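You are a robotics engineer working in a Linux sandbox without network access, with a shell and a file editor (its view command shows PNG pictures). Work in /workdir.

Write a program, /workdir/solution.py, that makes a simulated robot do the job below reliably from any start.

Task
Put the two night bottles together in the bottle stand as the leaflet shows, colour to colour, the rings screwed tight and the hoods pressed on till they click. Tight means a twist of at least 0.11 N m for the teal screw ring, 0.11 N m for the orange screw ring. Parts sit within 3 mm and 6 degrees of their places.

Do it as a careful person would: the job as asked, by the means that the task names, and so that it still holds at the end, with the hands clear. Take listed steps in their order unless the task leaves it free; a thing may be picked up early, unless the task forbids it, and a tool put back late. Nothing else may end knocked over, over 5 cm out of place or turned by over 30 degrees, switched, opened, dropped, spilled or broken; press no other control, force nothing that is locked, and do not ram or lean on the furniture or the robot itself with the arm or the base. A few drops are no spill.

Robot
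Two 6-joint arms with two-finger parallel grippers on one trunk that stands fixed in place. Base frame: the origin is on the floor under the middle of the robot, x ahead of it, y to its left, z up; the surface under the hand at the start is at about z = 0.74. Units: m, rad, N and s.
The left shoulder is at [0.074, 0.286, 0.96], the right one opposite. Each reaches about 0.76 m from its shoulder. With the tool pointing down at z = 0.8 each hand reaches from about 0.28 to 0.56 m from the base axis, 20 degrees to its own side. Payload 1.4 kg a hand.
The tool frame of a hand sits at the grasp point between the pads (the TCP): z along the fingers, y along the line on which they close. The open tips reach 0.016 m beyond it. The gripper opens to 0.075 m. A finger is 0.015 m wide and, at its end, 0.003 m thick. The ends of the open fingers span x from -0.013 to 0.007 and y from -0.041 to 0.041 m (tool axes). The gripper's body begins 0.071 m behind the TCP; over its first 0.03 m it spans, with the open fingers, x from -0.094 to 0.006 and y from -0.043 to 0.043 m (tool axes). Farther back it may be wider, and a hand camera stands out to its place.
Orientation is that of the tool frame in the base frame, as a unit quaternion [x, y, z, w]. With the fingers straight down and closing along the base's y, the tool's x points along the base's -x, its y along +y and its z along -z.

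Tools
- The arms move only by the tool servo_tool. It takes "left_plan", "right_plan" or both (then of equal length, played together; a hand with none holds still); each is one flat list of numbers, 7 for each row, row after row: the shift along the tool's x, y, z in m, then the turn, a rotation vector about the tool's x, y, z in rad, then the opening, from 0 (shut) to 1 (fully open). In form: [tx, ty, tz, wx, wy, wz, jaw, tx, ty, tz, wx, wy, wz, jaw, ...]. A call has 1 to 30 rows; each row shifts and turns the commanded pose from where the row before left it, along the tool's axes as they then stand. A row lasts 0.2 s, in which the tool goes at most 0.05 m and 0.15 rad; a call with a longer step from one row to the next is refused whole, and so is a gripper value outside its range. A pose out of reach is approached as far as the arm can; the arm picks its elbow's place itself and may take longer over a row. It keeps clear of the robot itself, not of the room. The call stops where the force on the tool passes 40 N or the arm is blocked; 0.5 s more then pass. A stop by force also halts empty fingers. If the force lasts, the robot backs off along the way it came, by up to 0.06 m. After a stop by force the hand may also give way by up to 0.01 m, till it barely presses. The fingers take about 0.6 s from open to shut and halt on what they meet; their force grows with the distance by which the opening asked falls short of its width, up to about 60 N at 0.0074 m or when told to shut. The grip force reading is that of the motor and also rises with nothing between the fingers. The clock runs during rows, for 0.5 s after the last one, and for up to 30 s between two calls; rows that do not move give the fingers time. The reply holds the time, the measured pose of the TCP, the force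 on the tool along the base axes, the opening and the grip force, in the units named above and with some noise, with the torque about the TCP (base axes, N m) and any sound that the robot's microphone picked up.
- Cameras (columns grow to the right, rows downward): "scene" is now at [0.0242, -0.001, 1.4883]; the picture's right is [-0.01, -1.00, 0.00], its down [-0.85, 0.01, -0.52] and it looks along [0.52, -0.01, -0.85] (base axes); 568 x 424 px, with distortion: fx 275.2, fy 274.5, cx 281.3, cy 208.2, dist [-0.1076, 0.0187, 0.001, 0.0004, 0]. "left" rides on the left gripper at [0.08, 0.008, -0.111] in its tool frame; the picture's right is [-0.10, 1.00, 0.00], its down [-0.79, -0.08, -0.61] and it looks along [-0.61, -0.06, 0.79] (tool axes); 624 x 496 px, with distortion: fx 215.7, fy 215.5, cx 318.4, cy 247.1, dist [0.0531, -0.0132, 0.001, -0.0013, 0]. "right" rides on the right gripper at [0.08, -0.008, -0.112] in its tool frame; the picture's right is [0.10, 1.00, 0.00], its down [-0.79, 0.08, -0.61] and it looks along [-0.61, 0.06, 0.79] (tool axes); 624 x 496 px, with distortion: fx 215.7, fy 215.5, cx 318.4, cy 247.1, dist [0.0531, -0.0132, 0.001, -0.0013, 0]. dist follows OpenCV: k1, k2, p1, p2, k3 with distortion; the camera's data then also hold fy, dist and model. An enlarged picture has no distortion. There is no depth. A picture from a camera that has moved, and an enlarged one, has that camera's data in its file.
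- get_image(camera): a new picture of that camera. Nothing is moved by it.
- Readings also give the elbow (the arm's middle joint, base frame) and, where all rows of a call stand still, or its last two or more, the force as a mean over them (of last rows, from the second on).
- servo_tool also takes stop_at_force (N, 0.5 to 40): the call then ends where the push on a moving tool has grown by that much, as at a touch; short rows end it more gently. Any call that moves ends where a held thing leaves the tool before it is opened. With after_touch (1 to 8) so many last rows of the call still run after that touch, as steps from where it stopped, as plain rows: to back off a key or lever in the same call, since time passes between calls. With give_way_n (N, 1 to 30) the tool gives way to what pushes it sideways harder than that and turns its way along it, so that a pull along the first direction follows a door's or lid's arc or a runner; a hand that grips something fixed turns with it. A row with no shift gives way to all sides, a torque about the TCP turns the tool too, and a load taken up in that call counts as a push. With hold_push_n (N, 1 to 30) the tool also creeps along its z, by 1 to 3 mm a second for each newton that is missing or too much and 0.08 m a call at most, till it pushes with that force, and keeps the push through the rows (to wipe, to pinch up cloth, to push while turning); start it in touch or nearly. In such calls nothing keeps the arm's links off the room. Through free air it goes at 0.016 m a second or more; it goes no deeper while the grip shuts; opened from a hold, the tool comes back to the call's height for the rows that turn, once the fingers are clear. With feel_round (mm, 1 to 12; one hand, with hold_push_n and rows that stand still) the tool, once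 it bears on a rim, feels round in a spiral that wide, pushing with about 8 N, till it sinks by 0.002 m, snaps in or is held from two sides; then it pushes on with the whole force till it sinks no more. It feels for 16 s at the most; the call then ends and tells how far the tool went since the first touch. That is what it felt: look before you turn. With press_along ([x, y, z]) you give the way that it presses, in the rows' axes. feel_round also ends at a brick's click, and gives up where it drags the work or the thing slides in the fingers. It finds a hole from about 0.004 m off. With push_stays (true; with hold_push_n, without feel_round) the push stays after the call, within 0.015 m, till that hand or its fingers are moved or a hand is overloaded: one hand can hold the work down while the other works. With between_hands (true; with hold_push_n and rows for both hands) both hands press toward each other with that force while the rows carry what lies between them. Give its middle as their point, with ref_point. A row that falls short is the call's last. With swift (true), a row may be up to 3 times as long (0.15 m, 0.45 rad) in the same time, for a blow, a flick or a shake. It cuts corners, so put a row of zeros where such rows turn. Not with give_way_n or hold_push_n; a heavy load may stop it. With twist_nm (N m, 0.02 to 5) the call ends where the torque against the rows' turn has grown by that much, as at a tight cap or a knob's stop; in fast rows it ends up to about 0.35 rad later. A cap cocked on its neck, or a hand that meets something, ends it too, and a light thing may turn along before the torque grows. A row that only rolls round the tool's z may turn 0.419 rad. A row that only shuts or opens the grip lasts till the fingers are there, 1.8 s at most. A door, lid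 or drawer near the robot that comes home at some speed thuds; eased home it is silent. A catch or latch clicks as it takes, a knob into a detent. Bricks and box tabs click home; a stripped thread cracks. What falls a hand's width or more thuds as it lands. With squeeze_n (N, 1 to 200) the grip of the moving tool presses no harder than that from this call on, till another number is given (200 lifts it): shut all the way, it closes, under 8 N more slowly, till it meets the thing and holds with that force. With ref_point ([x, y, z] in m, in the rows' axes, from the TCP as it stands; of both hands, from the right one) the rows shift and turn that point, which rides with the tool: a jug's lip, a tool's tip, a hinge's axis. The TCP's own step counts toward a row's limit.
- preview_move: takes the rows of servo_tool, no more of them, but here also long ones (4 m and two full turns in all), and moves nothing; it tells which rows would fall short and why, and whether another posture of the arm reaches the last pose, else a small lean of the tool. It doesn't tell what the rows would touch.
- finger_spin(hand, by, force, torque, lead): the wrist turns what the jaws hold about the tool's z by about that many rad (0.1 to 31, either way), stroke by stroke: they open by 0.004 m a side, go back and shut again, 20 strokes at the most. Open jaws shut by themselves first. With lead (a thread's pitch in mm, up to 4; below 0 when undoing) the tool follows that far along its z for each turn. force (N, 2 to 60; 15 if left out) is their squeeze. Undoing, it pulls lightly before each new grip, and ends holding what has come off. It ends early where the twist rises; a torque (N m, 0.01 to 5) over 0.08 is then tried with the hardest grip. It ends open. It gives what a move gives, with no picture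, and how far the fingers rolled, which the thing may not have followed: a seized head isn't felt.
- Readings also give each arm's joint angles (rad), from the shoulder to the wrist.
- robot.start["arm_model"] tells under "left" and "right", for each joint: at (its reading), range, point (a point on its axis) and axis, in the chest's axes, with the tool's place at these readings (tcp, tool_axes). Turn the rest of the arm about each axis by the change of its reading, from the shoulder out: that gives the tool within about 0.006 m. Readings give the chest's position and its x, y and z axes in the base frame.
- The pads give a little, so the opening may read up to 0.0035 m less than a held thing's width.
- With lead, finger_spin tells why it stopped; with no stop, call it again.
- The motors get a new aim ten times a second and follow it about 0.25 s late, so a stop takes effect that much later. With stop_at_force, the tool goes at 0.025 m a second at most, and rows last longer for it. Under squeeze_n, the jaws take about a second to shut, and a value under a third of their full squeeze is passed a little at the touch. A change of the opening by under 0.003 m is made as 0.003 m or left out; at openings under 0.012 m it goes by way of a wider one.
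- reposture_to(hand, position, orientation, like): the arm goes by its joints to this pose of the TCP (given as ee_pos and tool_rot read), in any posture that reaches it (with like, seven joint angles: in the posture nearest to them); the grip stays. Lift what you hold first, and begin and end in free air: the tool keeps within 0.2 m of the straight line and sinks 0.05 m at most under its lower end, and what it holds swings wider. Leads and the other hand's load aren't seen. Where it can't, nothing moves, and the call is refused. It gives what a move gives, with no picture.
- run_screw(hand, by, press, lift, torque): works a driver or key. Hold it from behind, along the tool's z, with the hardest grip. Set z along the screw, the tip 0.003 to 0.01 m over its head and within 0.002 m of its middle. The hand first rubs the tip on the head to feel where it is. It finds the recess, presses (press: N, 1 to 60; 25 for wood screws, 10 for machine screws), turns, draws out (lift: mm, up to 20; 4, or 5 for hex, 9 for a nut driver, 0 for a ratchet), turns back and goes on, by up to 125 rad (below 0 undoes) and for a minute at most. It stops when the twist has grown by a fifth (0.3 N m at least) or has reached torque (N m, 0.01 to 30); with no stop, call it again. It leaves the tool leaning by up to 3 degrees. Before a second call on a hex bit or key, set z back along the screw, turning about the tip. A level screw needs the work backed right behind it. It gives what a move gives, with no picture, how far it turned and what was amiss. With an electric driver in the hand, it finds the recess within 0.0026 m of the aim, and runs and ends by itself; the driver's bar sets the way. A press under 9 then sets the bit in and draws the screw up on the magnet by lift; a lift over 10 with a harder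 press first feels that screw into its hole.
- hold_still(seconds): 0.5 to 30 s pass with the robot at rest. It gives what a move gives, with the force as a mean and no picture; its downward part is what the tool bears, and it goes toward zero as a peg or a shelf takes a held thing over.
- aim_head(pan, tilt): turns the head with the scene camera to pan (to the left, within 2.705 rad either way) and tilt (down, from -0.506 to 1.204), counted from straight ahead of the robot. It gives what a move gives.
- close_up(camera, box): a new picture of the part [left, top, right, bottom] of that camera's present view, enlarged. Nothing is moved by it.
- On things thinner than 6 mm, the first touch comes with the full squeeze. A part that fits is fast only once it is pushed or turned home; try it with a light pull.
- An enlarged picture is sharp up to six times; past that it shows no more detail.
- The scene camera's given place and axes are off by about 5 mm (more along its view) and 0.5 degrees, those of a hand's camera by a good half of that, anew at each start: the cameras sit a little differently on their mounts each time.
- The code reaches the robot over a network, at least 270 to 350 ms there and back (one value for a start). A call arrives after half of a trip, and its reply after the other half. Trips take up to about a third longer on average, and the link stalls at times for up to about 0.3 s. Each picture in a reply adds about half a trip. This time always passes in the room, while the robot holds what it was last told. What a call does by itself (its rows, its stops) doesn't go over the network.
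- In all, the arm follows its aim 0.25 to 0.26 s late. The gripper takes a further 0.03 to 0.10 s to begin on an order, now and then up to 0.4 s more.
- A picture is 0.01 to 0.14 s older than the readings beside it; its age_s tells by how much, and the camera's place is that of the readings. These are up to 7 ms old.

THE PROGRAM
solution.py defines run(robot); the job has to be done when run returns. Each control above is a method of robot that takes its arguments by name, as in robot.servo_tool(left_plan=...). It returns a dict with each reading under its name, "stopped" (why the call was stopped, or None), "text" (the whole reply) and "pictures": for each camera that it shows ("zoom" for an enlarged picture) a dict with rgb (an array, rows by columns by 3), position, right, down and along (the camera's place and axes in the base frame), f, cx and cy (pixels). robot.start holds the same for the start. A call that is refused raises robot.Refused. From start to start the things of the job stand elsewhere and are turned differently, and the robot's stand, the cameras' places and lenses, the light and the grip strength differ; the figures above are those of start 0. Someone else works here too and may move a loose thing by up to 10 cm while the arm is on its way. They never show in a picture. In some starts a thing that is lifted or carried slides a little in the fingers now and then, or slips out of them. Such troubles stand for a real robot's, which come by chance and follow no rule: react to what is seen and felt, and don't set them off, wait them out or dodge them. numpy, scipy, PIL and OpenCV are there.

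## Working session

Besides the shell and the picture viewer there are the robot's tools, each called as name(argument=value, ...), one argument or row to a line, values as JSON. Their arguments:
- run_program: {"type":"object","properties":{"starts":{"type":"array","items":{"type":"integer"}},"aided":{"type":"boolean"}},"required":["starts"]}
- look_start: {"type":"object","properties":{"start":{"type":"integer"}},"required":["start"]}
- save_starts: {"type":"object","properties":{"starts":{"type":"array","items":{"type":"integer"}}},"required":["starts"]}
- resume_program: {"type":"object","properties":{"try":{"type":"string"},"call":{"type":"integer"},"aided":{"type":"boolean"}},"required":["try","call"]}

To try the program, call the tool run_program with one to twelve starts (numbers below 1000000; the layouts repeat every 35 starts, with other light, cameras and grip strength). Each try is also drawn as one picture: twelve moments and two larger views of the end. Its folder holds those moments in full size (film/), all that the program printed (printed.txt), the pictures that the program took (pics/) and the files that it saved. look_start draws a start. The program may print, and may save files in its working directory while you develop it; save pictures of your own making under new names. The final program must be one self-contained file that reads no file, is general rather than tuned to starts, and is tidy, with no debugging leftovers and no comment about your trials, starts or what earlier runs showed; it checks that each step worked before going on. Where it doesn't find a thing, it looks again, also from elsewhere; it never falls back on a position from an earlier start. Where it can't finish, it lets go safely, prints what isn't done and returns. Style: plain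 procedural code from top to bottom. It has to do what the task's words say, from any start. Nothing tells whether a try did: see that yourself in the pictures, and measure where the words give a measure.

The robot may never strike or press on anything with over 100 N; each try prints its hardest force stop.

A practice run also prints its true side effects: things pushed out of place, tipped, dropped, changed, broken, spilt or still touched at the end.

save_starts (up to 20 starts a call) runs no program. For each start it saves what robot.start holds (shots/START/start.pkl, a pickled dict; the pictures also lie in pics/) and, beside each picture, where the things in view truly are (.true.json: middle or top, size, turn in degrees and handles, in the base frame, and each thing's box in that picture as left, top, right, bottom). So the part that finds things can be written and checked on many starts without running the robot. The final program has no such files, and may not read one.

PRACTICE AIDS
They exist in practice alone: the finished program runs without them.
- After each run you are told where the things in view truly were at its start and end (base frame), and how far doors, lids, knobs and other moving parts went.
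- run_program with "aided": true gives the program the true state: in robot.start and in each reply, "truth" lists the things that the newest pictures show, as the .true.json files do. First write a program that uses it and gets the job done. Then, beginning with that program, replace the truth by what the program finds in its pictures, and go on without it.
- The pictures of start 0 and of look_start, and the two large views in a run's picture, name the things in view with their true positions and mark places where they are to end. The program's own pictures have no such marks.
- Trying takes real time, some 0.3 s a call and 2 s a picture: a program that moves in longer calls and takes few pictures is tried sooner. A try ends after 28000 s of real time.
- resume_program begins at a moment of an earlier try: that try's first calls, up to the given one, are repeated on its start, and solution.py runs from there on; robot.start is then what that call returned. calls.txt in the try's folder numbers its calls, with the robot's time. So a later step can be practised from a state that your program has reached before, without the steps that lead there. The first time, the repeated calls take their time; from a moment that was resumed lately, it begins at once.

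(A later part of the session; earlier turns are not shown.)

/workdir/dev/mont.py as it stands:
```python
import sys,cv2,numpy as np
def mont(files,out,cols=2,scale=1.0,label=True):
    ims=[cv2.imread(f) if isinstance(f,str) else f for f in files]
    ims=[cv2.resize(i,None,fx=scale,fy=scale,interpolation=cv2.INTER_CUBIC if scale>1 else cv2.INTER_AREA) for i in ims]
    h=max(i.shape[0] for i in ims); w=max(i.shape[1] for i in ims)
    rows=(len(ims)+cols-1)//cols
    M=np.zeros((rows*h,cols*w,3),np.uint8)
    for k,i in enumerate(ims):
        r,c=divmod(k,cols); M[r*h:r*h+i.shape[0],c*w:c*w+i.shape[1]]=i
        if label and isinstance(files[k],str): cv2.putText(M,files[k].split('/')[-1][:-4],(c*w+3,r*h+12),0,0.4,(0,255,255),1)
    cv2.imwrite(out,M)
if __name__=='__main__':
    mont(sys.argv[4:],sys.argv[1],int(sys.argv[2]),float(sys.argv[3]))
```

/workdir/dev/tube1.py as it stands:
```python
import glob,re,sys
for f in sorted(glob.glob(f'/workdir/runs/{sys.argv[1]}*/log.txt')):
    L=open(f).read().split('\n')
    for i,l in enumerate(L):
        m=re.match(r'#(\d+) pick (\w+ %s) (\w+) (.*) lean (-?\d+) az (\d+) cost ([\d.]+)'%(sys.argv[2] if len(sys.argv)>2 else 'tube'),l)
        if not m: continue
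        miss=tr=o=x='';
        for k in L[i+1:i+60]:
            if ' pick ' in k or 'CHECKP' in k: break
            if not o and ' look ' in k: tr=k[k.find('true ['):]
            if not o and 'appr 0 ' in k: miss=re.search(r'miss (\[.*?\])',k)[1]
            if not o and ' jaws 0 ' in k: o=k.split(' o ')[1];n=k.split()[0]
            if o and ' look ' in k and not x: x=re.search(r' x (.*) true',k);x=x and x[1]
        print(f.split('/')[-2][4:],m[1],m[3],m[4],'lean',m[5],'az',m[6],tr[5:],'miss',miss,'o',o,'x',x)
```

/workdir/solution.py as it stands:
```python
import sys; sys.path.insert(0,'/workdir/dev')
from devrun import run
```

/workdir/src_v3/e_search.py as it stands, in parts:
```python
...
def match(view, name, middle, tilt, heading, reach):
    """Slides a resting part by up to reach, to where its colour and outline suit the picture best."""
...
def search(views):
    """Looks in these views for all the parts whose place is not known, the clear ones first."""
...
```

```bash
cd /workdir; ls runs/031_start21/; python3 dev/mont.py v/x31.png 3 0.8 runs/031_start21/x_56.jpg runs/031_start21/x_46.jpg runs/031_start21/x_40.jpg; cat runs/031_start21/printed.txt | tail -20; python3 dev/tube1.py 030; python3 dev/tube1.py 027; python3 dev/tube1.py 028
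```

```text
calls.txt
film
film.png
pics
printed.txt
solution.py
x_20.jpg
x_23.jpg
x_26.jpg
x_30.jpg
x_34.jpg
x_40.jpg
x_46.jpg
x_56.jpg
56 [([0.31, 0.038, 0.825], 0), ([0.567, 0.144, 0.779], 0)]
0.0468 [0.5637, 0.1455, 0.8251]
46 [([0.31, 0.038, 0.825], 0), ([0.567, 0.144, 0.779], 0)]
0.0408 [0.5639, 0.1454, 0.8247]
40 [([0.31, 0.038, 0.825], 0), ([0.585, 0.152, 0.754], 76)]
0.0352 [0.5642, 0.1464, 0.8245]
34 [([0.31, 0.038, 0.825], 0), ([0.585, 0.152, 0.754], 76)]
0.0292 [0.5675, 0.1447, 0.8276]
30 [([0.31, 0.038, 0.825], 0), ([0.585, 0.152, 0.754], 76)]
0.026 [0.5673, 0.1444, 0.8274]
26 [([0.31, 0.038, 0.825], 0), ([0.585, 0.152, 0.754], 76)]
0.0232 [0.5671, 0.1451, 0.8269]
23 [([0.31, 0.038, 0.825], 0), ([0.585, 0.152, 0.754], 76)]
0.02 [0.5647, 0.1457, 0.8249]
20 [([0.31, 0.038, 0.825], 0), ([0.585, 0.152, 0.754], 76)]
start10 105 right tube lean 36 az 10 [626, -202, 779] t0 est-true [-9.4, -7.0, 0.1] miss [-0.7, -0.0, -0.1] o 0.0211/13.2 x [48.5, -0.2, 72.0] [-0.0, 0.2]
start10 152 right tube lean 10 az 30 [386, -124, 779] t0 est-true [-6.1, -7.5, -0.2] miss [-0.0, -0.3, 0.2] o 0.0214/13.2 x [15.8, 0.3, 84.7] [-0.0, 0.4]
start13 110 right tube lean 36 az 20 [614, -154, 779] t0 est-true [-3.6, -14.1, 0.2] miss [0.6, 0.1, 0.7] o 0.0212/13.3 x [46.7, 0.4, 72.3] [0.1, 0.2]
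start13 161 right tube lean 20 az 30 [489, -27, 779] t0 est-true [-2.3, -13.7, 0.1] miss [0.3, 0.1, -0.0] o 0.0216/15.3 x [27.7, -0.5, 83.2] [0.1, 0.1]
start14 116 left tube lean 0 az 350 [332, 255, 779] t0 est-true [-3.5, 1.8, 0.1] miss [0.2, -0.8, 0.8] o 0.0211/13.6 x [6.8, 0.1, 90.0] [-0.2, -0.2]
start14 165 right tube lean 20 az 350 [500, -393, 779] t0 est-true [3.6, 11.4, 0.1] miss [0.7, -0.5, -0.6] o 0.0217/9.5 x [24.7, 0.4, 83.9] [-0.0, 0.4]
start15 114 left tube lean 20 az 340 [409, 157, 779] t0 est-true [-4.9, 0.7, -0.0] miss [-1.2, 0.2, -0.4] o 0.0213/14.4 x [30.5, 0.6, 83.5] [0.2, 1.2]
start15 161 left tube lean 28 az 0 [558, 302, 779] t0 est-true [-5.5, 1.6, 0.5] miss [-0.6, -0.1, 0.7] o 0.0213/13.1 x [39.4, -0.3, 79.3] [0.0, 0.4]
start18 115 right tube lean 36 az 0 [657, -262, 779] t0 est-true [7.2, 5.3, 0.4] miss [1.1, 0.4, 2.6] o 0.0/15.8 x 
start18 144 right tube lean 10 az 20 [350, -168, 779] t0 est-true [8.3, 7.4, -0.0] miss [0.6, 0.2, 0.1] o 0.0217/9.0 x [13.4, 0.1, 86.3] [0.0, 0.1]
start18 193 right tube's stem lean 115 az 0 [670, -267, 754] t76 est-true [6.8, 6.3, -0.5] miss [-1.0, 0.5, 0.4] o 0.0103/16.2 x [32.0, -0.0, -1.0] [-0.1, -0.1]
start18 241 left tube lean 58 az 60 [294, 152, 754] t76 est-true [6.9, 2.6, -3.9] miss [0.3, 0.3, 0.1] o 0.0215/13.5 x [70.8, 0.6, 50.2] [0.1, -0.1]
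start20 115 left tube lean 10 az 330 [403, 77, 779] t0 est-true [2.5, 1.5, -0.2] miss [0.3, 1.2, 1.4] o 0.0216/9.2 x [14.2, 0.3, 84.3] [0.0, 0.1]
start20 163 left tube lean 0 az 0 [402, 285, 779] t0 est-true [2.3, 0.0, -0.0] miss [-0.0, 0.1, 0.0] o 0.021/14.0 x [0.8, -0.1, 88.1] [0.2, -0.4]
start21 115 left tube lean 10 az 10 [389, 350, 779] t0 est-true [-6.1, -4.4, 0.1] miss [-0.3, -0.9, -0.2] o 0.021/14.3 x [14.9, -0.3, 84.7] [0.1, 0.1]
start21 167 left tube lean 28 az 340 [567, 144, 779] t0 est-true [-8.6, -4.0, -0.0] miss [0.3, -0.4, 0.8] o 0.0/43.0 x 
start21 194 left tube lean 28 az 340  miss  o  x 
start21 204 left tube's stem lean 100 az 350 [585, 146, 754] t76 est-true [-9.0, -4.8, -2.6] miss [0.1, 0.3, -0.4] o 0.0104/22.4 x [32.1, 0.1, 7.2] [-0.1, 0.0]
start21 251 left tube lean 50 az 60 [339, 242, 754] t76 est-true [-6.4, -4.5, -2.1] miss [-0.1, 0.9, -0.2] o 0.0216/13.0 x [62.0, -0.1, 61.0] [-0.0, 0.5]
start24 128 right tube lean 28 az 10 [618, -249, 779] t0 est-true [-4.9, 1.7, 0.4] miss [-0.2, 0.6, -0.6] o 0.021/13.2 x [41.7, -0.2, 79.1] [-0.1, 0.6]
start24 184 right tube lean 20 az 320 [337, -317, 779] t0 est-true [-4.2, 2.5, 0.2] miss [-0.8, -0.5, -0.6] o 0.021/14.4 x [30.3, -0.0, 85.6] [-0.1, 0.2]
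start25 123 left tube lean 10 az 320  miss  o  x 
start25 134 left tube lean 28 az 10 [596, 352, 779] t0 est-true [-7.7, 3.4, 0.2] miss [-0.2, 0.6, 0.4] o 0.021/12.2 x [37.2, -0.6, 78.6] [-0.0, 0.7]
start25 183 right tube's end lean -120 az 320 [462, 19, 779] t180 est-true [-5.0, 2.9, 0.5] miss [0.1, -0.3, 0.1] o 0.0106/9.0 x [-9.8, 0.0, 7.7] [-0.1, -2.3]
start25 229 right tube lean 50 az 100 [299, -299, 754] t76 est-true [-4.7, 4.7, -2.7] miss [0.5, 0.6, -0.0] o 0.0209/12.7 x [65.2, 0.7, 60.7] [0.2, 0.3]
start27 120 right tube lean 28 az 70 [518, -29, 779] t0 est-true [-3.0, 5.1, 0.1] miss [0.3, -0.2, 0.1] o 0.0/0.1 x 
start27 153 left tube lean 0 az 50 [431, 191, 779] t0 est-true [0.2, 0.1, 0.3] miss [0.2, -0.1, 0.7] o 0.021/11.4 x [1.0, 0.1, 87.3] [0.1, 0.3]
start27 198 left tube lean -30 az 280 [465, -10, 754] t76 est-true [0.3, 0.5, -3.0] miss [0.1, -0.7, -0.1] o 0.0213/14.2 x [-40.2, -0.4, 76.1] [-0.6, -2.7]
start30 119 left tube lean 28 az 330 [392, 135, 779] t0 est-true [8.3, 3.4, 0.2] miss [0.3, 0.7, 1.0] o 0.0216/9.1 x [40.0, 0.0, 79.3] [0.0, 0.4]
start30 165 right tube lean 28 az 20 [355, -201, 779] t0 est-true [9.3, 6.4, -0.2] miss [-0.3, 0.4, 0.6] o 0.0213/12.4 x [37.9, 0.1, 79.6] [0.1, 0.4]
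start8 118 right tube lean 28 az 30 [533, -42, 779] t0 est-true [-0.6, 6.2, -0.2] miss [-1.1, -0.4, -0.6] o 0.0214/12.2 x [43.4, -0.1, 78.6] [-0.0, 0.9]
start8 167 left tube lean 20 az 350 [451, 212, 779] t0 est-true [-0.7, 3.1, 0.2] miss [0.5, -0.8, 1.1] o 0.0209/12.6 x [28.6, -0.0, 83.1] [0.0, 0.2]
start11 112 right tube lean 43 az 110 [616, 33, 759] t67 est-true [-3.1, 18.2, -1.7] miss [0.1, 0.3, -0.4] o 0.0216/12.3 x [54.1, 0.1, 68.4] [-0.0, 0.5]
start11 160 left tube lean 36 az 340 [628, 135, 779] t0 est-true [-2.3, 10.0, 0.3] miss [0.4, 0.4, 1.2] o 0.0/39.6 x 
start12 112 right tube lean 10 az 20 [472, -183, 779] t0 est-true [2.8, 7.3, 0.0] miss [-0.3, -0.3, 0.7] o 0.0209/13.3 x [15.1, 0.1, 85.9] [0.1, 0.0]
start12 157 left tube lean 20 az 350 [584, 221, 779] t0 est-true [-0.3, 3.1, 0.0] miss [-1.0, 0.6, 0.2] o 0.0216/9.7 x [29.1, 0.3, 83.0] [0.0, 0.2]
start16 122 left tube lean 28 az 350 [572, 208, 779] t0 est-true [4.8, -2.7, 0.4] miss [0.2, -0.0, -0.3] o 0.0/1.9 x 
start16 147 left tube's stem lean 100 az 340 [582, 194, 754] t76 est-true [4.8, -2.5, -1.3] miss [-0.6, 0.4, -0.2] o 0.0099/23.3 x 
start16 174 right tube lean 20 az 0 [564, -337, 779] t0 est-true [2.0, 0.5, 0.2] miss [-0.3, 0.7, -0.5] o 0.021/12.3 x [34.8, -0.0, 82.1] [-0.2, -0.8]
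start16 229 left tube's stem lean 100 az 340 [582, 192, 754] t76 est-true [3.3, -2.5, -0.7] miss [0.3, -0.2, 1.8] o 0.0099/26.5 x 
start16 260 left tube's stem lean 100 az 340 [582, 191, 754] t76 est-true [3.4, -2.6, -0.6] miss [0.0, 0.2, 0.5] o 0.01/16.8 x 
start16 287 left tube's stem lean 100 az 340 [582, 191, 754] t76 est-true [3.0, -3.7, -0.7] miss [-0.1, -0.1, 0.1] o 0.0099/24.0 x 
start16 320 left tube's stem lean 100 az 340 [581, 189, 754] t76 est-true [3.7, -3.0, -0.8] miss [1.0, -0.3, 1.0] o 0.0099/24.5 x 
start16 349 left tube's stem lean 100 az 340 [581, 189, 754] t76 est-true [3.8, -3.0, -0.5] miss [-0.4, -0.0, 0.6] o 0.0099/23.1 x 
start16 386 left tube's stem lean 100 az 340 [581, 189, 754] t76 est-true [3.9, -3.5, -0.6] miss [0.2, 0.6, 1.5] o 0.01/24.4 x 
start16 414 left tube's stem lean 100 az 340 [581, 187, 754] t76 est-true [3.5, -3.4, -0.8] miss [-0.1, 0.6, -0.3] o 0.0089/21.5 x 
start16 443 left tube's stem lean 100 az 340 [581, 187, 754] t76 est-true [3.8, -3.7, -0.7] miss [0.1, -0.3, -0.7] o 0.0/22.8 x 
start16 477 left tube's stem lean 85 az 340 [579, 176, 754] t76 est-true [2.7, -2.9, -0.8] miss [0.0, -0.0, -0.5] o 0.0103/23.9 x [27.5, -0.5, 8.0] [0.4, 0.0]
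start17 110 left tube lean 28 az 320 [405, -2, 779] t0 est-true [-0.8, 1.7, -0.0] miss [0.7, -0.6, 1.1] o 0.0215/10.4 x [36.8, 0.3, 78.4] [0.1, 0.3]
start17 161 right tube lean 36 az 0 [468, -275, 779] t0 est-true [1.5, 5.6, 0.4] miss [-0.3, 1.0, -0.0] o 0.0215/10.0 x [48.9, 0.2, 72.3] [-0.4, 1.0]
start19 126 right tube lean 10 az 30 [359, -152, 779] t0 est-true [-3.1, 6.8, 0.1] miss [-0.0, 0.6, -0.2] o 0.0211/13.9 x [15.5, -0.1, 84.8] [0.3, -0.1]
start19 190 right tube lean 78 az 320 [646, 31, 754] t76 est-true [-7.2, 5.8, -0.8] miss [-1.0, -1.2, 1.3] o 0.021/14.0 x [76.3, -0.3, 24.4] [-0.2, 0.7]
start22 129 left tube lean 43 az 350 [658, 136, 779] t0 est-true [12.8, 3.0, 0.8] miss [-0.9, -0.2, -0.3] o 0.0211/12.0 x [55.4, -0.5, 64.9] [-0.2, 1.1]
start22 172 right tube lean 78 az 340 [569, -108, 754] t76 est-true [10.5, 4.1, 0.5] miss [0.3, -0.4, 0.1] o 0.0211/11.5 x [77.3, -0.1, 23.7] [-0.1, 0.4]
start22 293 right tube lean 58 az 30 [336, -252, 754] t76 est-true [13.7, 4.6, -3.3] miss [0.2, -0.2, -0.5] o 0.0213/13.6 x [68.3, 0.0, 52.7] [-0.1, -0.1]
start26 107 left tube lean 36 az 0 [666, 269, 779] t0 est-true [-7.7, -3.4, 0.5] miss [0.3, 0.0, 0.9] o 0.0213/12.1 x [51.0, 0.0, 76.4] [-0.0, 0.8]
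start26 164 left tube lean 50 az 100 [592, 100, 754] t76 est-true [-8.2, -1.1, -0.9] miss [-0.2, 0.4, 0.3] o 0.0213/12.9 x [61.2, -0.1, 60.5] [0.0, 0.2]
start3 126 right tube lean 10 az 10 [381, -246, 779] t0 est-true [-0.5, 7.2, -0.0] miss [0.6, -0.6, 1.0] o 0.0398/10.1 x 
start3 151 right tube lean 68 az 350 [394, -247, 754] t76 est-true [-0.8, 6.6, -2.5] miss [0.1, -0.4, -0.2] o 0.0214/14.7 x [74.6, -0.2, 37.5] [-0.3, 0.5]
start3 199 left tube lean 20 az 350 [533, 225, 779] t0 est-true [-1.8, 1.5, 0.1] miss [0.7, -0.2, -0.2] o 0.0216/13.9 x [24.9, -0.2, 84.0] [-0.0, 0.2]
start34 112 left tube lean 10 az 340 [371, 217, 779] t0 est-true [2.7, -5.2, -0.1] miss [0.9, -0.0, 1.1] o 0.0215/9.5 x [14.5, -0.0, 84.2] [-0.1, 0.0]
start34 157 right tube lean -30 az 50 [515, 37, 754] t76 est-true [1.4, -2.0, -0.4] miss [1.3, 0.5, 1.2] o 0.0215/15.2 x [-35.5, -0.1, 78.1] [0.2, -1.4]
start5 113 right tube lean 28 az 20 [611, -122, 779] t0 est-true [-3.1, 8.9, -0.0] miss [0.5, 0.3, 0.2] o 0.0211/13.2 x [38.3, -0.1, 77.2] [-0.4, -0.3]
start5 162 left tube lean 50 az 280 [357, 263, 754] t76 est-true [-2.9, 4.9, -0.8] miss [-0.1, -0.3, 0.1] o 0.0215/13.9 x [60.1, -0.3, 59.5] [-0.3, -0.3]
start7 112 left tube lean 36 az 330 [603, 57, 779] t0 est-true [2.1, 6.1, -0.0] miss [-0.6, 0.9, 0.2] o 0.0212/13.9 x [47.9, 0.0, 71.6] [-0.1, 0.2]
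start7 154 right tube lean 43 az 130 [649, 177, 759] t67 est-true [-15.0, 1.5, -0.5] miss [0.1, 0.2, 2.1] o  x 
start7 178 right tube lean 50 az 110 [657, 179, 759] t67 est-true [-1.5, 9.2, -1.3] miss [0.3, 0.6, -0.2] o 0.0211/11.9 x [70.3, -0.0, 64.7] [0.4, -2.5]
start9 133 right tube lean 10 az 40 [360, -93, 779] t0 est-true [-5.7, -0.6, -0.0] miss [0.5, -0.6, 0.7] o 0.0212/13.7 x [15.6, 0.1, 85.7] [0.0, 0.4]
start9 179 left tube's end lean 115 az 340 [259, 257, 775] t136 est-true [-4.1, -3.5, 0.8] miss [0.3, -0.3, 0.3] o 0.0106/24.4 x [12.6, 0.0, 6.9] [0.1, 0.5]
start9 221 right tube lean 58 az 340 [399, -89, 754] t76 est-true [-7.3, -0.2, -3.6] miss [0.0, -0.1, 0.0] o 0.0212/12.6 x [68.7, -0.1, 48.4] [0.1, 0.0]
```

View /workdir/v/x31.png

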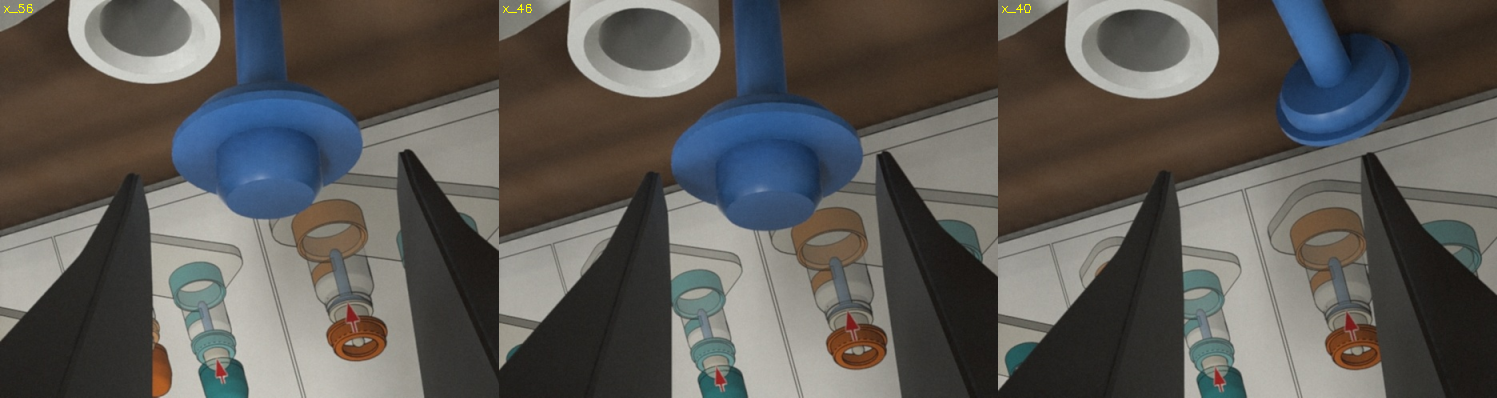

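```bash
cd /workdir; cat runs/031_start21/solution.py; cat runs/031_start21/printed.txt | head -5; grep -n "^#1[6-9][0-9] " runs/030_start21/log.txt | cut -c1-220 | head -40; awk '/^#18[0-9] /,/^$/' runs/030_start21/texts.txt | grep "^#\|left_ee_pos\|left_opening\|left_tool_rot" | cut -c1-200
```

```text
import numpy as np, cv2
def run(robot):
    r=robot.start
    hand='left' if abs(r['left_opening']-0.056)<0.002 else 'right'
    def shot(tag):
        p=robot.close_up(camera=hand,box=[238,170,398,298])
        cv2.imwrite(f'x_{tag}.jpg',p['pictures']['zoom']['rgb'][...,::-1])
        print(tag,[(np.round(t['centre'],4).tolist(),t['tilt']) for t in p.get('truth') or [] if 'tube' in t['name'] and 'holder' not in t['name']])
    shot('56')
    for w in (46,40,34,30,26,23,20):
        r=robot.servo_tool(**{hand+'_plan':[0,0,0,0,0,0,w/75]*3},squeeze_n=15)
        print(r[hand+'_opening'],r[hand+'_ee_pos'])
        shot(str(w))
56 [([0.31, 0.038, 0.825], 0), ([0.567, 0.144, 0.779], 0)]
0.0468 [0.5637, 0.1455, 0.8251]
46 [([0.31, 0.038, 0.825], 0), ([0.567, 0.144, 0.779], 0)]
0.0408 [0.5639, 0.1454, 0.8247]
40 [([0.31, 0.038, 0.825], 0), ([0.585, 0.152, 0.754], 76)]
115:#161   appr 0 True miss [0.8, -0.3, 0.8] rot 0.3 F [-0.4, 0.8, 1.8] T [0.07, 0.0, 0.04] o 0.0208/14.0
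116:#163  look True teal tube tsoc:0.10/1! tbot:0.63/1 ttub:0.73/1 | tsoc:0.88/1 tbot:0.58/3 ttub:0.46/0 x [15.9, -0.4, 84.3] [-0.0, 0.5] true [310, 38, 826] t1 est-true [-6.8, -0.5, -1.0]
117:#163   unload from [303.4, 37.6, 871.3] F [-0.4, 0.8, 1.8] T [0.07, 0.0, 0.04] o 0.0208/14.0
118:#163   unloaded [303.4, 37.6, 871.3] F [-0.4, 0.8, 1.8] T [0.07, 0.0, 0.04] o 0.0208/14.0
119:#164   jaws 35.4 F [-1.5, 2.0, 0.7] T [0.02, 0.03, -0.05] o 0.0348/0.0
120:#165   rise F [-0.3, -0.8, -1.9] T [-0.01, -0.07, 0.05] o 0.0348/0.0
121:#167  look True teal tube tsoc:0.09/1! tbot:0.61/0 ttub:0.77/0 | tsoc:0.89/2 tbot:0.64/3 ttub:0.54/1 x [0.7, 1.2, 32.7] [0.6, -0.8] true [310, 38, 825] t0 est-true [-6.0, 0.0, -0.7]
122:#167 CHECKPOINT next orange tube t 334.4 cpu 26
123:#167 pick orange tube left tube lean 28 az 340 cost 1.3 open 56.0
124:#169  travel right [250.0, -500.0, 1000.0] miss [3.4, -0.2, 2.3] F [-2.9, 2.3, -2.4] T [-0.01, 0.06, -0.03] o 0.075/0.0
125:#170  travel left [552.4, 142.3, 878.4] miss [1.1, -3.8, 1.7] F [-6.5, 2.2, -0.4] T [0.06, 0.05, 0.01] o 0.056/0.1
126:#171  check left osle:0.78/1 otub:0.77/4 tsle:0.67/2 thoo:0.48/2 ttea:0.78/4 ohoo:0.60/10 missing []
127:#173   appr 0 True miss [0.3, 1.5, 1.3] rot 0.4 F [0.8, 0.0, 0.8] T [0.02, 0.06, -0.07] o 0.056/0.0
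128:#174  look True orange tube otub:0.72/0 x  [0.0, 0.1] true [567, 144, 779] t0 est-true [-8.9, -4.1, 0.1]
129:#176   appr 22.0 True miss [0.5, -0.3, 1.2] rot 0.6 F [-0.2, -0.3, 1.5] T [0.07, 0.06, 0.03] o 0.056/0.0
130:#177  look True orange tube otub:0.76/0 x  [0.1, 0.1] true [567, 144, 779] t0 est-true [-8.7, -4.0, 0.0]
131:#180   appr 8.0 True miss [0.7, 0.1, 0.7] rot 0.1 F [1.1, -0.7, 1.5] T [0.03, 0.02, 0.07] o 0.056/0.0
132:#181  look True orange tube otub:0.75/0 x  [0.1, 0.1] true [567, 144, 779] t0 est-true [-8.6, -4.0, -0.0]
133:#184   appr 0 True miss [0.3, -0.4, 0.8] rot 0.2 F [-3.2, 0.6, 1.1] T [0.04, 0.06, 0.0] o 0.056/0.1
134:#185   jaws 0 F [-1.1, 0.2, 0.2] T [0.0, 0.04, 0.0] o 0.0/43.0
135:#185 PRINT the jaws did not close on the orange tube as they should
136:#185   unload from [554.9, 141.2, 825.2] F [-1.1, 0.2, 0.2] T [0.0, 0.04, 0.0] o 0.0/43.0
137:#185   unloaded [554.9, 141.2, 825.2] F [-1.1, 0.2, 0.2] T [0.0, 0.04, 0.0] o 0.0/43.0
138:#187   jaws 14.0 F [-3.9, 1.0, -0.1] T [-0.03, -0.03, 0.0] o 0.014/0.0
139:#189 CHECKPOINT next orange tube t 385.6 cpu 27
140:#190  travel left [250.0, 500.0, 1000.0] miss [-3.8, -1.2, -1.8] F [2.5, 2.0, 0.8] T [-0.03, -0.06, 0.04] o 0.014/0.0
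141:#194  check scene ttub:0.82/0 tbot:0.93/2 tsoc:0.68/0 tsle:0.86/2 osle:0.77/0 ttea:0.91/0 otub:0.26/1! otea:0.91/0 trin:0.71/0 thoo:0.64/0 missing []
142:#194  check scene ttub:0.83/0 tbot:0.91/1 obot:0.78/0 tsoc:0.70/1 osoc:0.70/2 orin:0.78/0 tsle:0.79/2 osle:0.88/2 ttea:0.87/0 otub:0.29/1! otea:0.89/0 thoo:0.66/0 ohoo:0.85/0 missing []
143:#194  check scene ttub:0.92/0 tbot:0.98/0 obot:0.78/1 tsoc:0.74/0 osoc:0.70/1 orin:0.78/0 ttea:0.85/0 ohoo:0.84/0 missing []
144:#194  search scene missing []
145:#194 pick orange tube left tube lean 28 az 340 cost 1.3 open 56.0
146:#195  travel left [554.3, 141.5, 878.0] miss [-0.5, -1.2, -0.2] F [-4.6, 1.0, 0.0] T [0.07, 0.04, -0.04] o 0.0556/0.0
147:#196  check left osle:0.75/2 otub:0.25/3! tsle:0.52/2 thoo:0.46/4 ttea:0.77/1 ohoo:0.59/3 missing ['orange tube']
148:#196 PRINT no longer in the same place: orange tube
149:#198 CHECKPOINT next orange tube t 403.0 cpu 28
150:#199  travel left [250.0, 500.0, 1000.0] miss [-4.8, 1.7, -1.6] F [3.2, 2.3, 1.8] T [-0.01, -0.03, 0.05] o 0.0556/0.1
#180 servo_tool {'left_plan': (6, [0.0018, 0.0001, 0.0048, 0.0006, -0.0029, 0.005], 0.7466666666666667)}
left_ee_pos: [0.5631, 0.1453, 0.8358]
left_tool_rot: [0.195, 0.95, -0.034, 0.24]
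left_opening: 0.056
#181 close_up {'camera': 'left', 'box': [225, 93, 415, 244]}
#182 servo_tool {'left_plan': (6, [0.0013, 0.0006, 0.0039, 0.0003, -0.0004, -0.0005], 0.7466666666666667)}
left_ee_pos: [0.5638, 0.1456, 0.8329]
left_tool_rot: [0.195, 0.95, -0.034, 0.24]
left_opening: 0.056
#183 servo_tool {'left_plan': (5, [0.0006, -0.0, 0.0024, -0.0008, -0.0011, -0.0013], 0.7466666666666667)}
left_ee_pos: [0.5639, 0.1458, 0.8307]
left_tool_rot: [0.195, 0.95, -0.034, 0.241]
left_opening: 0.056
#184 servo_tool {'left_plan': (5, [0.0007, -0.0002, 0.0025, -0.0004, 0.0005, -0.0014], 0.7466666666666667)}
left_ee_pos: [0.5641, 0.1458, 0.8274]
left_tool_rot: [0.195, 0.95, -0.033, 0.24]
left_opening: 0.056
#185 servo_tool {'left_plan': (6, [0.0, 0.0, 0.0, 0.0, 0.0, 0.0], 0.0), 'squeeze_n': 15}
left_ee_pos: [0.5648, 0.1452, 0.8254]
left_tool_rot: [0.195, 0.95, -0.033, 0.241]
left_opening: 0.0
#186 servo_tool {'left_plan': (6, [0.0, 0.0, 0.0, 0.0, 0.0, 0.0], 0.0)}
left_ee_pos: [0.5649, 0.1452, 0.8254]
left_tool_rot: [0.195, 0.95, -0.033, 0.241]
left_opening: 0.0
#187 servo_tool {'left_plan': (3, [0.0, 0.0, 0.0, 0.0, 0.0, 0.0], 0.18666666666666668)}
left_ee_pos: [0.5661, 0.1451, 0.8261]
left_tool_rot: [0.195, 0.95, -0.033, 0.242]
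left_opening: 0.014
#188 servo_tool {'left_plan': (7, [-0.0234, 0.0014, -0.0433, 0.0, 0.0, 0.0], 0.18666666666666668)}
left_ee_pos: [0.5666, 0.1457, 0.8718]
left_tool_rot: [0.195, 0.95, -0.033, 0.24]
left_opening: 0.014
#189 servo_tool {'right_plan': (3, [0.0, 0.0, 0.0, 0.0, 0.0, 0.0], 1.0)}
left_ee_pos: [0.5667, 0.1457, 0.8721]
left_tool_rot: [0.195, 0.95, -0.033, 0.241]
left_opening: 0.014
```

```bash
cd /workdir; cat > dev/sink1.py <<'E'
import re,glob,sys,numpy as np
np.set_printoptions(precision=2,suppress=True,linewidth=170)
rows=[]
for d in sorted(glob.glob('/workdir/runs/0[23][0-9]_start*')):
    try: T=open(d+'/texts.txt').read().split('\n\n')
    except: continue
    prev={}; 
    for t in T:
        m=re.match(r"#(\d+) (\w+) (.*)",t)
        if not m or m[2]!='servo_tool': continue
        a=eval(m[3]);h='left' if 'left_plan' in a else 'right'
        p=re.search(h+r'_ee_pos: (\[.*\])',t)
        if not p: continue
        p=np.array(eval(p[1]));n,s,j=a[h+'_plan'];o=float(re.search(h+r'_opening: (.*)',t)[1]);tm=float(re.search(r'time_s: (.*)',t)[1])
        if h in prev and not any(s) and 'hold_push_n' not in a:
            pp,ps,pj,po,ptm=prev[h]
            rows.append((d[-12:],int(m[1]),j,pj,po,o,np.linalg.norm(ps[:3]),tm-ptm,a.get('squeeze_n',0),*(1000*(p-pp))))
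        prev[h]=(p,s,j,o,tm)
R=np.array([r[2:] for r in rows])
for name,sel in (('close tube',(R[:,0]==0)&(R[:,1]>0)&(R[:,6]==15)&(R[:,2]<0.06)&(R[:,2]>0.05)),('close teat',(R[:,0]==0)&(R[:,1]>0)&(R[:,6]==7)),('close ring',(R[:,0]==0)&(R[:,1]>0)&(R[:,6]==15)&(R[:,2]>0.06)),('close missed',(R[:,0]==0)&(R[:,1]>0)&(R[:,3]<0.003)),('close bottle',(R[:,0]==0)&(R[:,1]>0)&(R[:,6]==25)),('flange',(R[:,0]==0)&(R[:,1]>0)&(R[:,6]==40)),('open',(R[:,0]>0)&(R[:,1]==0)),('same',R[:,0]==R[:,1])):
    X=R[sel][:,7:];print(name,len(X),'mean',X.mean(0),'std',X.std(0),'z pct',np.percentile(X[:,2],[2,10,30,50,70,90,98]),'dt',R[sel][:,5].mean())
E
python3 dev/sink1.py
```

```text
close tube 27 mean [ 0.99  0.24 -0.65] std [1.01 0.8  0.8 ] z pct [-2.05 -1.72 -1.14 -0.4  -0.28  0.4   0.5 ] dt 4.51851851851852
close teat 56 mean [ 0.84  0.04 -0.32] std [1.32 0.83 1.07] z pct [-2.1  -1.3  -0.9  -0.25 -0.05  0.5   2.69] dt 3.924999999999998
close ring 58 mean [ 0.84  0.12 -0.44] std [1.14 0.64 0.94] z pct [-2.27 -1.63 -0.99 -0.4  -0.01  0.73  1.46] dt 3.572413793103449
close missed 6 mean [ 0.63  0.18 -0.33] std [0.92 0.51 1.42] z pct [-1.98 -1.9  -1.1  -0.35 -0.05  1.25  2.09] dt 4.783333333333322
close bottle 56 mean [ 0.8  -0.08 -0.3 ] std [0.89 0.64 0.91] z pct [-2.46 -1.35 -0.65 -0.2   0.1   0.7   1.19] dt 3.1874999999999996
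flange 213 mean [ 0.22 -0.03 -0.08] std [0.75 0.71 0.99] z pct [-1.58 -1.1  -0.54 -0.2   0.1   1.28  2.48] dt 2.725821596244127
open 518 mean [-0.11 -0.01 -0.47] std [1.2  1.11 1.02] z pct [-3.07 -1.6  -0.8  -0.3   0.    0.5   1.3 ] dt 2.5090733590733576
same 301 mean [ 0.03  0.07 -0.22] std [1.04 1.16 3.23] z pct [-1.1 -0.4 -0.1  0.   0.1  0.3  1.2] dt 8.218936877076407
```

```bash
cd /workdir; grep -n "PRINT\|CHECKPOINT" runs/030_start10/log.txt | cut -c1-160; tail -75 runs/030_start10/log.txt | cut -c1-250
```

```text
5:#5 CHECKPOINT next teal bottle t 10.4 cpu 1
55:#57 CHECKPOINT next orange bottle t 111.8 cpu 11
88:#105 CHECKPOINT next teal tube t 212.1 cpu 19
120:#152 CHECKPOINT next orange tube t 307.9 cpu 24
159:#247 CHECKPOINT next teal teat t 488.9 cpu 34
190:#286 CHECKPOINT next orange teat t 569.2 cpu 40
227:#342 CHECKPOINT next teal ring t 687.1 cpu 47
259:#391 CHECKPOINT next teal ring t 786.7 cpu 52
303:#447 CHECKPOINT next orange ring t 930.3 cpu 57
336:#530 CHECKPOINT next orange ring t 1096.5 cpu 64
390:#601 CHECKPOINT next teal hood t 1273.9 cpu 74
436:#674 CHECKPOINT next orange hood t 1416.5 cpu 80
459:#718 PRINT the right hand meets something on its way down
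462:#721 CHECKPOINT next orange hood t 1523.8 cpu 83
499:#768 PRINT Both bottles are put together.
#667   TEXT heard: snap
#667   bear 5 [379.5, 26.6, 874.8] F [1.8, -1.4, 16.4] T [-0.04, -0.01, -0.01] o 0.0561/43.6
#667   pressed [379.5, 26.6, 874.8] F [1.8, -1.4, 16.4] T [-0.04, -0.01, -0.01] o 0.0561/43.6 1
#667   unload from [379.5, 26.6, 874.8] F [1.8, -1.4, 16.4] T [-0.04, -0.01, -0.01] o 0.0561/43.6
#668   bear -15 [380.6, 26.2, 876.8] F [0.3, -0.5, 5.2] T [-0.02, -0.05, 0.03] o 0.0561/44.1
#669   bear -4 [380.3, 25.9, 877.2] F [3.3, -2.7, 4.6] T [-0.02, -0.06, 0.0] o 0.0561/44.2
#670   unloaded [380.7, 25.9, 877.7] F [-3.3, 2.3, -0.6] T [0.0, -0.02, -0.04] o 0.0561/43.3
#671   jaws 69.0 F [-4.0, 3.1, -0.8] T [-0.01, -0.08, -0.02] o 0.0691/0.1
#672   rise F [0.4, -0.8, -2.0] T [-0.01, -0.01, 0.02] o 0.0691/0.1
#674  look True teal hood tsoc:0.83/5 tbot:0.52/0 trin:0.52/0 thoo:0.57/3 | tsoc:0.89/3 tbot:0.62/3 thoo:0.63/2 x [0.0, -0.1, 93.4] [-1.2, 0.2] true [384, 35, 874] t0 est-true [-5.0, -7.7, -1.2]
#674 CHECKPOINT next orange hood t 1416.5 cpu 80
#674 pick orange hood right hood lean 10 az 0 cost 0.6 open 75.0
#675  travel left [250.0, 500.0, 1000.0] miss [3.6, 0.0, -0.2] F [-2.2, -2.2, -1.6] T [-0.02, 0.07, 0.03] o 0.0691/0.0
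#676  travel right [440.0, -308.4, 874.9] miss [0.2, -4.3, 55.9] F [-4.5, -0.2, 0.6] T [0.01, -0.05, 0.09] o 0.075/0.0
#677  check right ohoo:0.73/1 tsle:0.59/1 osle:0.66/0 missing []
#678   appr 0 True miss [4.0, -2.4, 3.5] rot 2.3 F [5.0, -0.4, -0.8] T [0.03, 0.07, 0.06] o 0.075/0.0
#679  look True orange hood ohoo:0.78/0 x  [0.0, -4.0] true [450, -304, 767] t0 est-true [-9.2, -5.7, 1.4]
#682   appr 22.0 True miss [0.3, 0.0, 0.4] rot 0.5 F [-1.4, -0.2, 2.0] T [0.01, 0.0, -0.03] o 0.075/0.0
#683  look True orange hood ohoo:0.74/0 x  [-0.0, -3.9] true [450, -304, 767] t0 est-true [-9.4, -6.1, 1.0]
#686   appr 8.0 True miss [0.4, -0.7, -0.4] rot 0.1 F [-0.3, 0.4, 2.0] T [-0.01, 0.06, -0.04] o 0.075/0.0
#687  look True orange hood ohoo:0.65/0 x  [0.0, -3.8] true [450, -304, 767] t0 est-true [-9.3, -6.1, 0.9]
#690   appr 0 True miss [0.2, -0.1, -0.3] rot 0.1 F [-0.4, 0.3, 2.2] T [-0.02, 0.04, -0.01] o 0.075/0.0
#691   jaws 0 F [-1.5, 0.2, 1.6] T [-0.01, 0.02, 0.06] o 0.0518/14.6
#692   rise F [1.9, 0.5, -1.9] T [0.0, -0.05, -0.07] o 0.0518/14.5
#692 seat orange hood cost 0.3
#693  travel right [267.6, 40.8, 937.2] miss [-1.9, 8.5, 2.5] F [0.7, 0.9, 1.1] T [0.01, 0.06, 0.04] o 0.0518/14.9
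#694  check right orin:0.27/0! thoo:0.67/0 trin:0.60/0 obot:0.82/1 tbot:0.86/2 osoc:0.73/4 tsoc:0.64/1 tsle:0.79/3 osle:0.76/2 missing []
#695   TEXT left hand out of reach, approached as far as the arm can: row 13 (row 13: the arm would meet the other arm; short by 0.009 m and 0.017 rad)
#695  travel left [24.8, 122.4, 940.0] miss [-223.4, -96.8, -43.0] F [2.5, -1.4, 1.4] T [-0.06, 0.08, 0.02] o 0.075/0.1
#696  check left otea:0.50/1 orin:0.43/4! obot:0.53/2 osoc:0.50/3 tbot:0.92/2 tsoc:0.72/1 missing []
#696  watch True
#698  look True orange hood osoc:0.85/8 obot:0.65/10 otea:0.22/0! orin:0.63/22 ohoo:0.79/0 | orin:0.68/8 ohoo:0.64/2 x [3.8, -0.0, 31.7] [-0.0, 2.7] true [274, 42, 928] t7 est-true [-4.7, -7.7, 0.7]
#718   appr 49.0 False miss [-1.6, 6.7, -4.1] rot 6.5 F [0.2, -0.3, -0.1] T [-0.01, 0.04, 0.07] o 0.0518/15.3
#718 PRINT the right hand meets something on its way down
#719   unload from [268.6, 32.4, 931.9] F [-0.1, -0.3, 0.2] T [0.02, 0.04, 0.02] o 0.0518/14.8
#719   unloaded [268.6, 32.4, 931.9] F [-0.1, -0.3, 0.2] T [0.02, 0.04, 0.02] o 0.0518/14.8
#721 CHECKPOINT next orange hood t 1523.8 cpu 83
#723  travel left [250.0, 500.0, 1000.0] miss [0.7, -0.7, -0.8] F [-3.2, -2.6, -2.6] T [0.05, 0.02, 0.06] o 0.075/0.1
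#724   TEXT right hand out of reach, approached as far as the arm can: row 11 (row 11: joint 4 at its end (1 is at the shoulder); short by 0.005 m and 0.122 rad)
#724  travel right [250.0, -500.0, 1000.0] miss [-25.9, -565.9, 67.2] F [-1.4, 1.9, 39.3] T [-0.75, -3.6, 0.18] o 0.0561/16.9
#728  check scene otea:0.56/2 orin:0.51/1 obot:0.83/2 osoc:0.69/2 tsoc:0.65/1 osle:0.76/1 missing []
#728  check scene otea:0.58/0 orin:0.54/0 obot:0.79/1 osoc:0.72/1 tsoc:0.75/0 osle:0.75/1 missing []
#728  check scene orin:0.62/0 obot:0.92/0 osoc:0.63/0 tsoc:0.72/0 missing []
#728  search scene missing []
#732  travel right [250.0, -500.0, 1000.0] miss [2.4, -2.3, -1.6] F [0.2, 0.9, 1.2] T [0.09, 0.01, -0.05] o 0.0564/17.6
#732 seat orange hood cost 0.3
#733  travel right [266.9, 38.7, 938.9] miss [2.0, 0.9, -0.7] F [-3.0, -4.8, -1.8] T [-0.03, 0.05, 0.07] o 0.0564/18.2
#734  check right otea:0.61/0 orin:0.60/0 thoo:0.28/1! obot:0.78/0 trin:0.26/4! tbot:0.42/1 osoc:0.73/2 tsoc:0.62/2 tsle:0.75/5 osle:0.80/2 missing []
#735  travel left [322.1, 364.3, 940.0] miss [2.3, 0.1, 1.3] F [0.8, 2.1, 0.3] T [0.03, 0.08, 0.03] o 0.075/0.0
#736  check left otea:0.58/0 orin:0.61/2 obot:0.82/2 thoo:0.22/0! trin:0.25/0! osoc:0.76/0 tbot:0.22/0! tsoc:0.74/0 osle:0.80/0 tsle:0.97/1 missing []
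#736  watch True
#738  look True orange hood osoc:0.92/1 obot:0.52/4 otea:0.45/2 orin:0.79/3 ohoo:0.75/0 | otea:0.39/3 orin:0.59/3 ohoo:0.67/0 x [4.0, -0.0, 32.1] [-0.1, 4.2] true [269, 49, 933] t2 est-true [-3.6, -8.3, -0.7]
#740   appr 49.0 True miss [-0.2, 0.3, -0.7] rot 0.2 F [1.0, 3.1, -0.2] T [-0.04, 0.04, 0.04] o 0.0564/17.9
#743   appr 27.0 True miss [1.1, 0.4, -0.8] rot 0.1 F [-0.7, -0.5, 0.9] T [-0.01, 0.06, 0.06] o 0.0564/18.1
#745  look True orange hood osoc:0.94/3 obot:0.53/3 orin:0.86/1 ohoo:0.69/2 | obot:0.69/3 orin:0.83/23 ohoo:0.65/0 x [4.1, -0.0, 32.3] [-0.2, 4.5] true [272, 47, 902] t0 est-true [-3.4, -7.6, -0.6]
#748   appr 16.0 True miss [0.4, 0.7, -0.7] rot 0.4 F [1.8, 1.8, 0.9] T [0.0, 0.09, 0.01] o 0.0564/18.2
#753   appr 0 True miss [-0.2, 0.4, -0.2] rot 0.5 F [0.9, 1.9, 5.8] T [-0.03, 0.13, -0.01] o 0.0564/18.3
#755  look True orange hood osoc:0.92/4 obot:0.54/5 orin:0.83/1 ohoo:0.76/4 | obot:0.68/1 orin:0.89/0 ohoo:0.57/0 x [4.0, -0.0, 32.4] [-0.1, 4.4] true [273, 48, 875] t1 est-true [-3.5, -7.9, -0.5]
#756   jaws 0 F [0.6, 1.7, 6.3] T [-0.06, 0.1, -0.04] o 0.0561/43.7
#757   bear 5 [266.9, 36.2, 878.9] F [0.7, 1.6, 8.8] T [-0.05, 0.13, -0.01] o 0.0561/43.7
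#758   bear 5 [267.6, 36.1, 877.9] F [-1.2, -1.6, 10.8] T [0.0, 0.05, 0.0] o 0.0561/43.1
#759   TEXT heard: snap
#759   bear 5 [265.9, 35.9, 876.9] F [-0.4, -0.9, 14.4] T [0.07, 0.17, -0.01] o 0.0561/43.6
#759   pressed [265.9, 35.9, 876.9] F [-0.4, -0.9, 14.4] T [0.07, 0.17, -0.01] o 0.0561/43.6 1
#759   unload from [265.9, 35.9, 876.9] F [-0.4, -0.9, 14.4] T [0.07, 0.17, -0.01] o 0.0561/43.6
#760   bear -13 [266.9, 36.7, 878.8] F [-0.0, 0.1, 5.2] T [-0.01, 0.23, -0.06] o 0.0561/43.4
#761   bear -2 [267.4, 36.2, 878.9] F [1.8, 3.6, 6.9] T [-0.04, 0.21, -0.01] o 0.0561/43.6
#762   unloaded [267.7, 36.3, 879.1] F [-2.0, -2.3, 1.1] T [0.02, 0.04, 0.0] o 0.0561/43.6
#763   jaws 69.0 F [-2.6, -4.2, -0.6] T [0.04, 0.03, -0.01] o 0.0691/0.1
#764   rise F [0.7, 0.7, -2.1] T [0.07, 0.01, -0.02] o 0.0691/0.0
#766  look True orange hood osoc:0.94/2 obot:0.55/6 orin:0.52/1 ohoo:0.60/1 | osoc:0.91/5 obot:0.71/6 orin:0.56/1 ohoo:0.52/2 x [0.3, 0.4, 94.0] [1.3, -1.1] true [274, 48, 874] t0 est-true [-4.7, -8.1, -0.8]
#767  travel left [250.0, 500.0, 1000.0] miss [-2.1, 0.8, 1.0] F [-2.6, -2.4, -2.3] T [0.0, -0.02, -0.02] o 0.075/0.0
#768  travel right [250.0, -500.0, 1000.0] miss [2.4, -1.1, -1.2] F [-2.1, 2.6, -1.8] T [0.0, 0.08, 0.0] o 0.0691/0.0
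#768 PRINT Both bottles are put together.
#768 END t 1632.8 cpu 91
```

```bash
cd /workdir; cat > dev/j1.py <<'E'
import re,glob,sys,numpy as np
np.set_printoptions(precision=2,suppress=True,linewidth=170)
for d in sorted(glob.glob('/workdir/runs/0[23][0-9]_start*')):
    try: T=open(d+'/texts.txt').read().split('\n\n')
    except: continue
    work=[];allj=[]
    for t in T:
        m=re.match(r"#(\d+) (\w+) (.*)",t)
        if not m or m[2]!='servo_tool': continue
        a=eval(m[3]);h='left' if 'left_plan' in a else 'right'
        j=re.search(h+r'_joint angles: (\[.*\])',t)
        if not j: continue
        j=eval(j[1]);allj.append(j[0])
        if a[h+'_plan'][2]==0: work.append(j[0])
    if work and max(allj)>1.15: print(d[-12:],'holding max %.2f'%max(work),'all max %.2f'%max(allj))
E
python3 dev/j1.py
```

```text
s/024_start2 holding max 0.94 all max 1.60
/027_start19 holding max 1.05 all max 1.71
/027_start22 holding max 0.90 all max 1.57
/027_start26 holding max 0.96 all max 1.31
/027_start34 holding max 0.92 all max 1.51
s/027_start5 holding max 1.00 all max 1.38
s/027_start7 holding max 0.93 all max 1.47
/030_start14 holding max 0.81 all max 1.66
/030_start15 holding max 0.83 all max 1.32
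/030_start20 holding max 1.13 all max 1.60
/030_start21 holding max 0.92 all max 2.19
/030_start24 holding max 0.75 all max 1.45
/030_start27 holding max 1.09 all max 1.60
s/030_start8 holding max 1.01 all max 1.76
```

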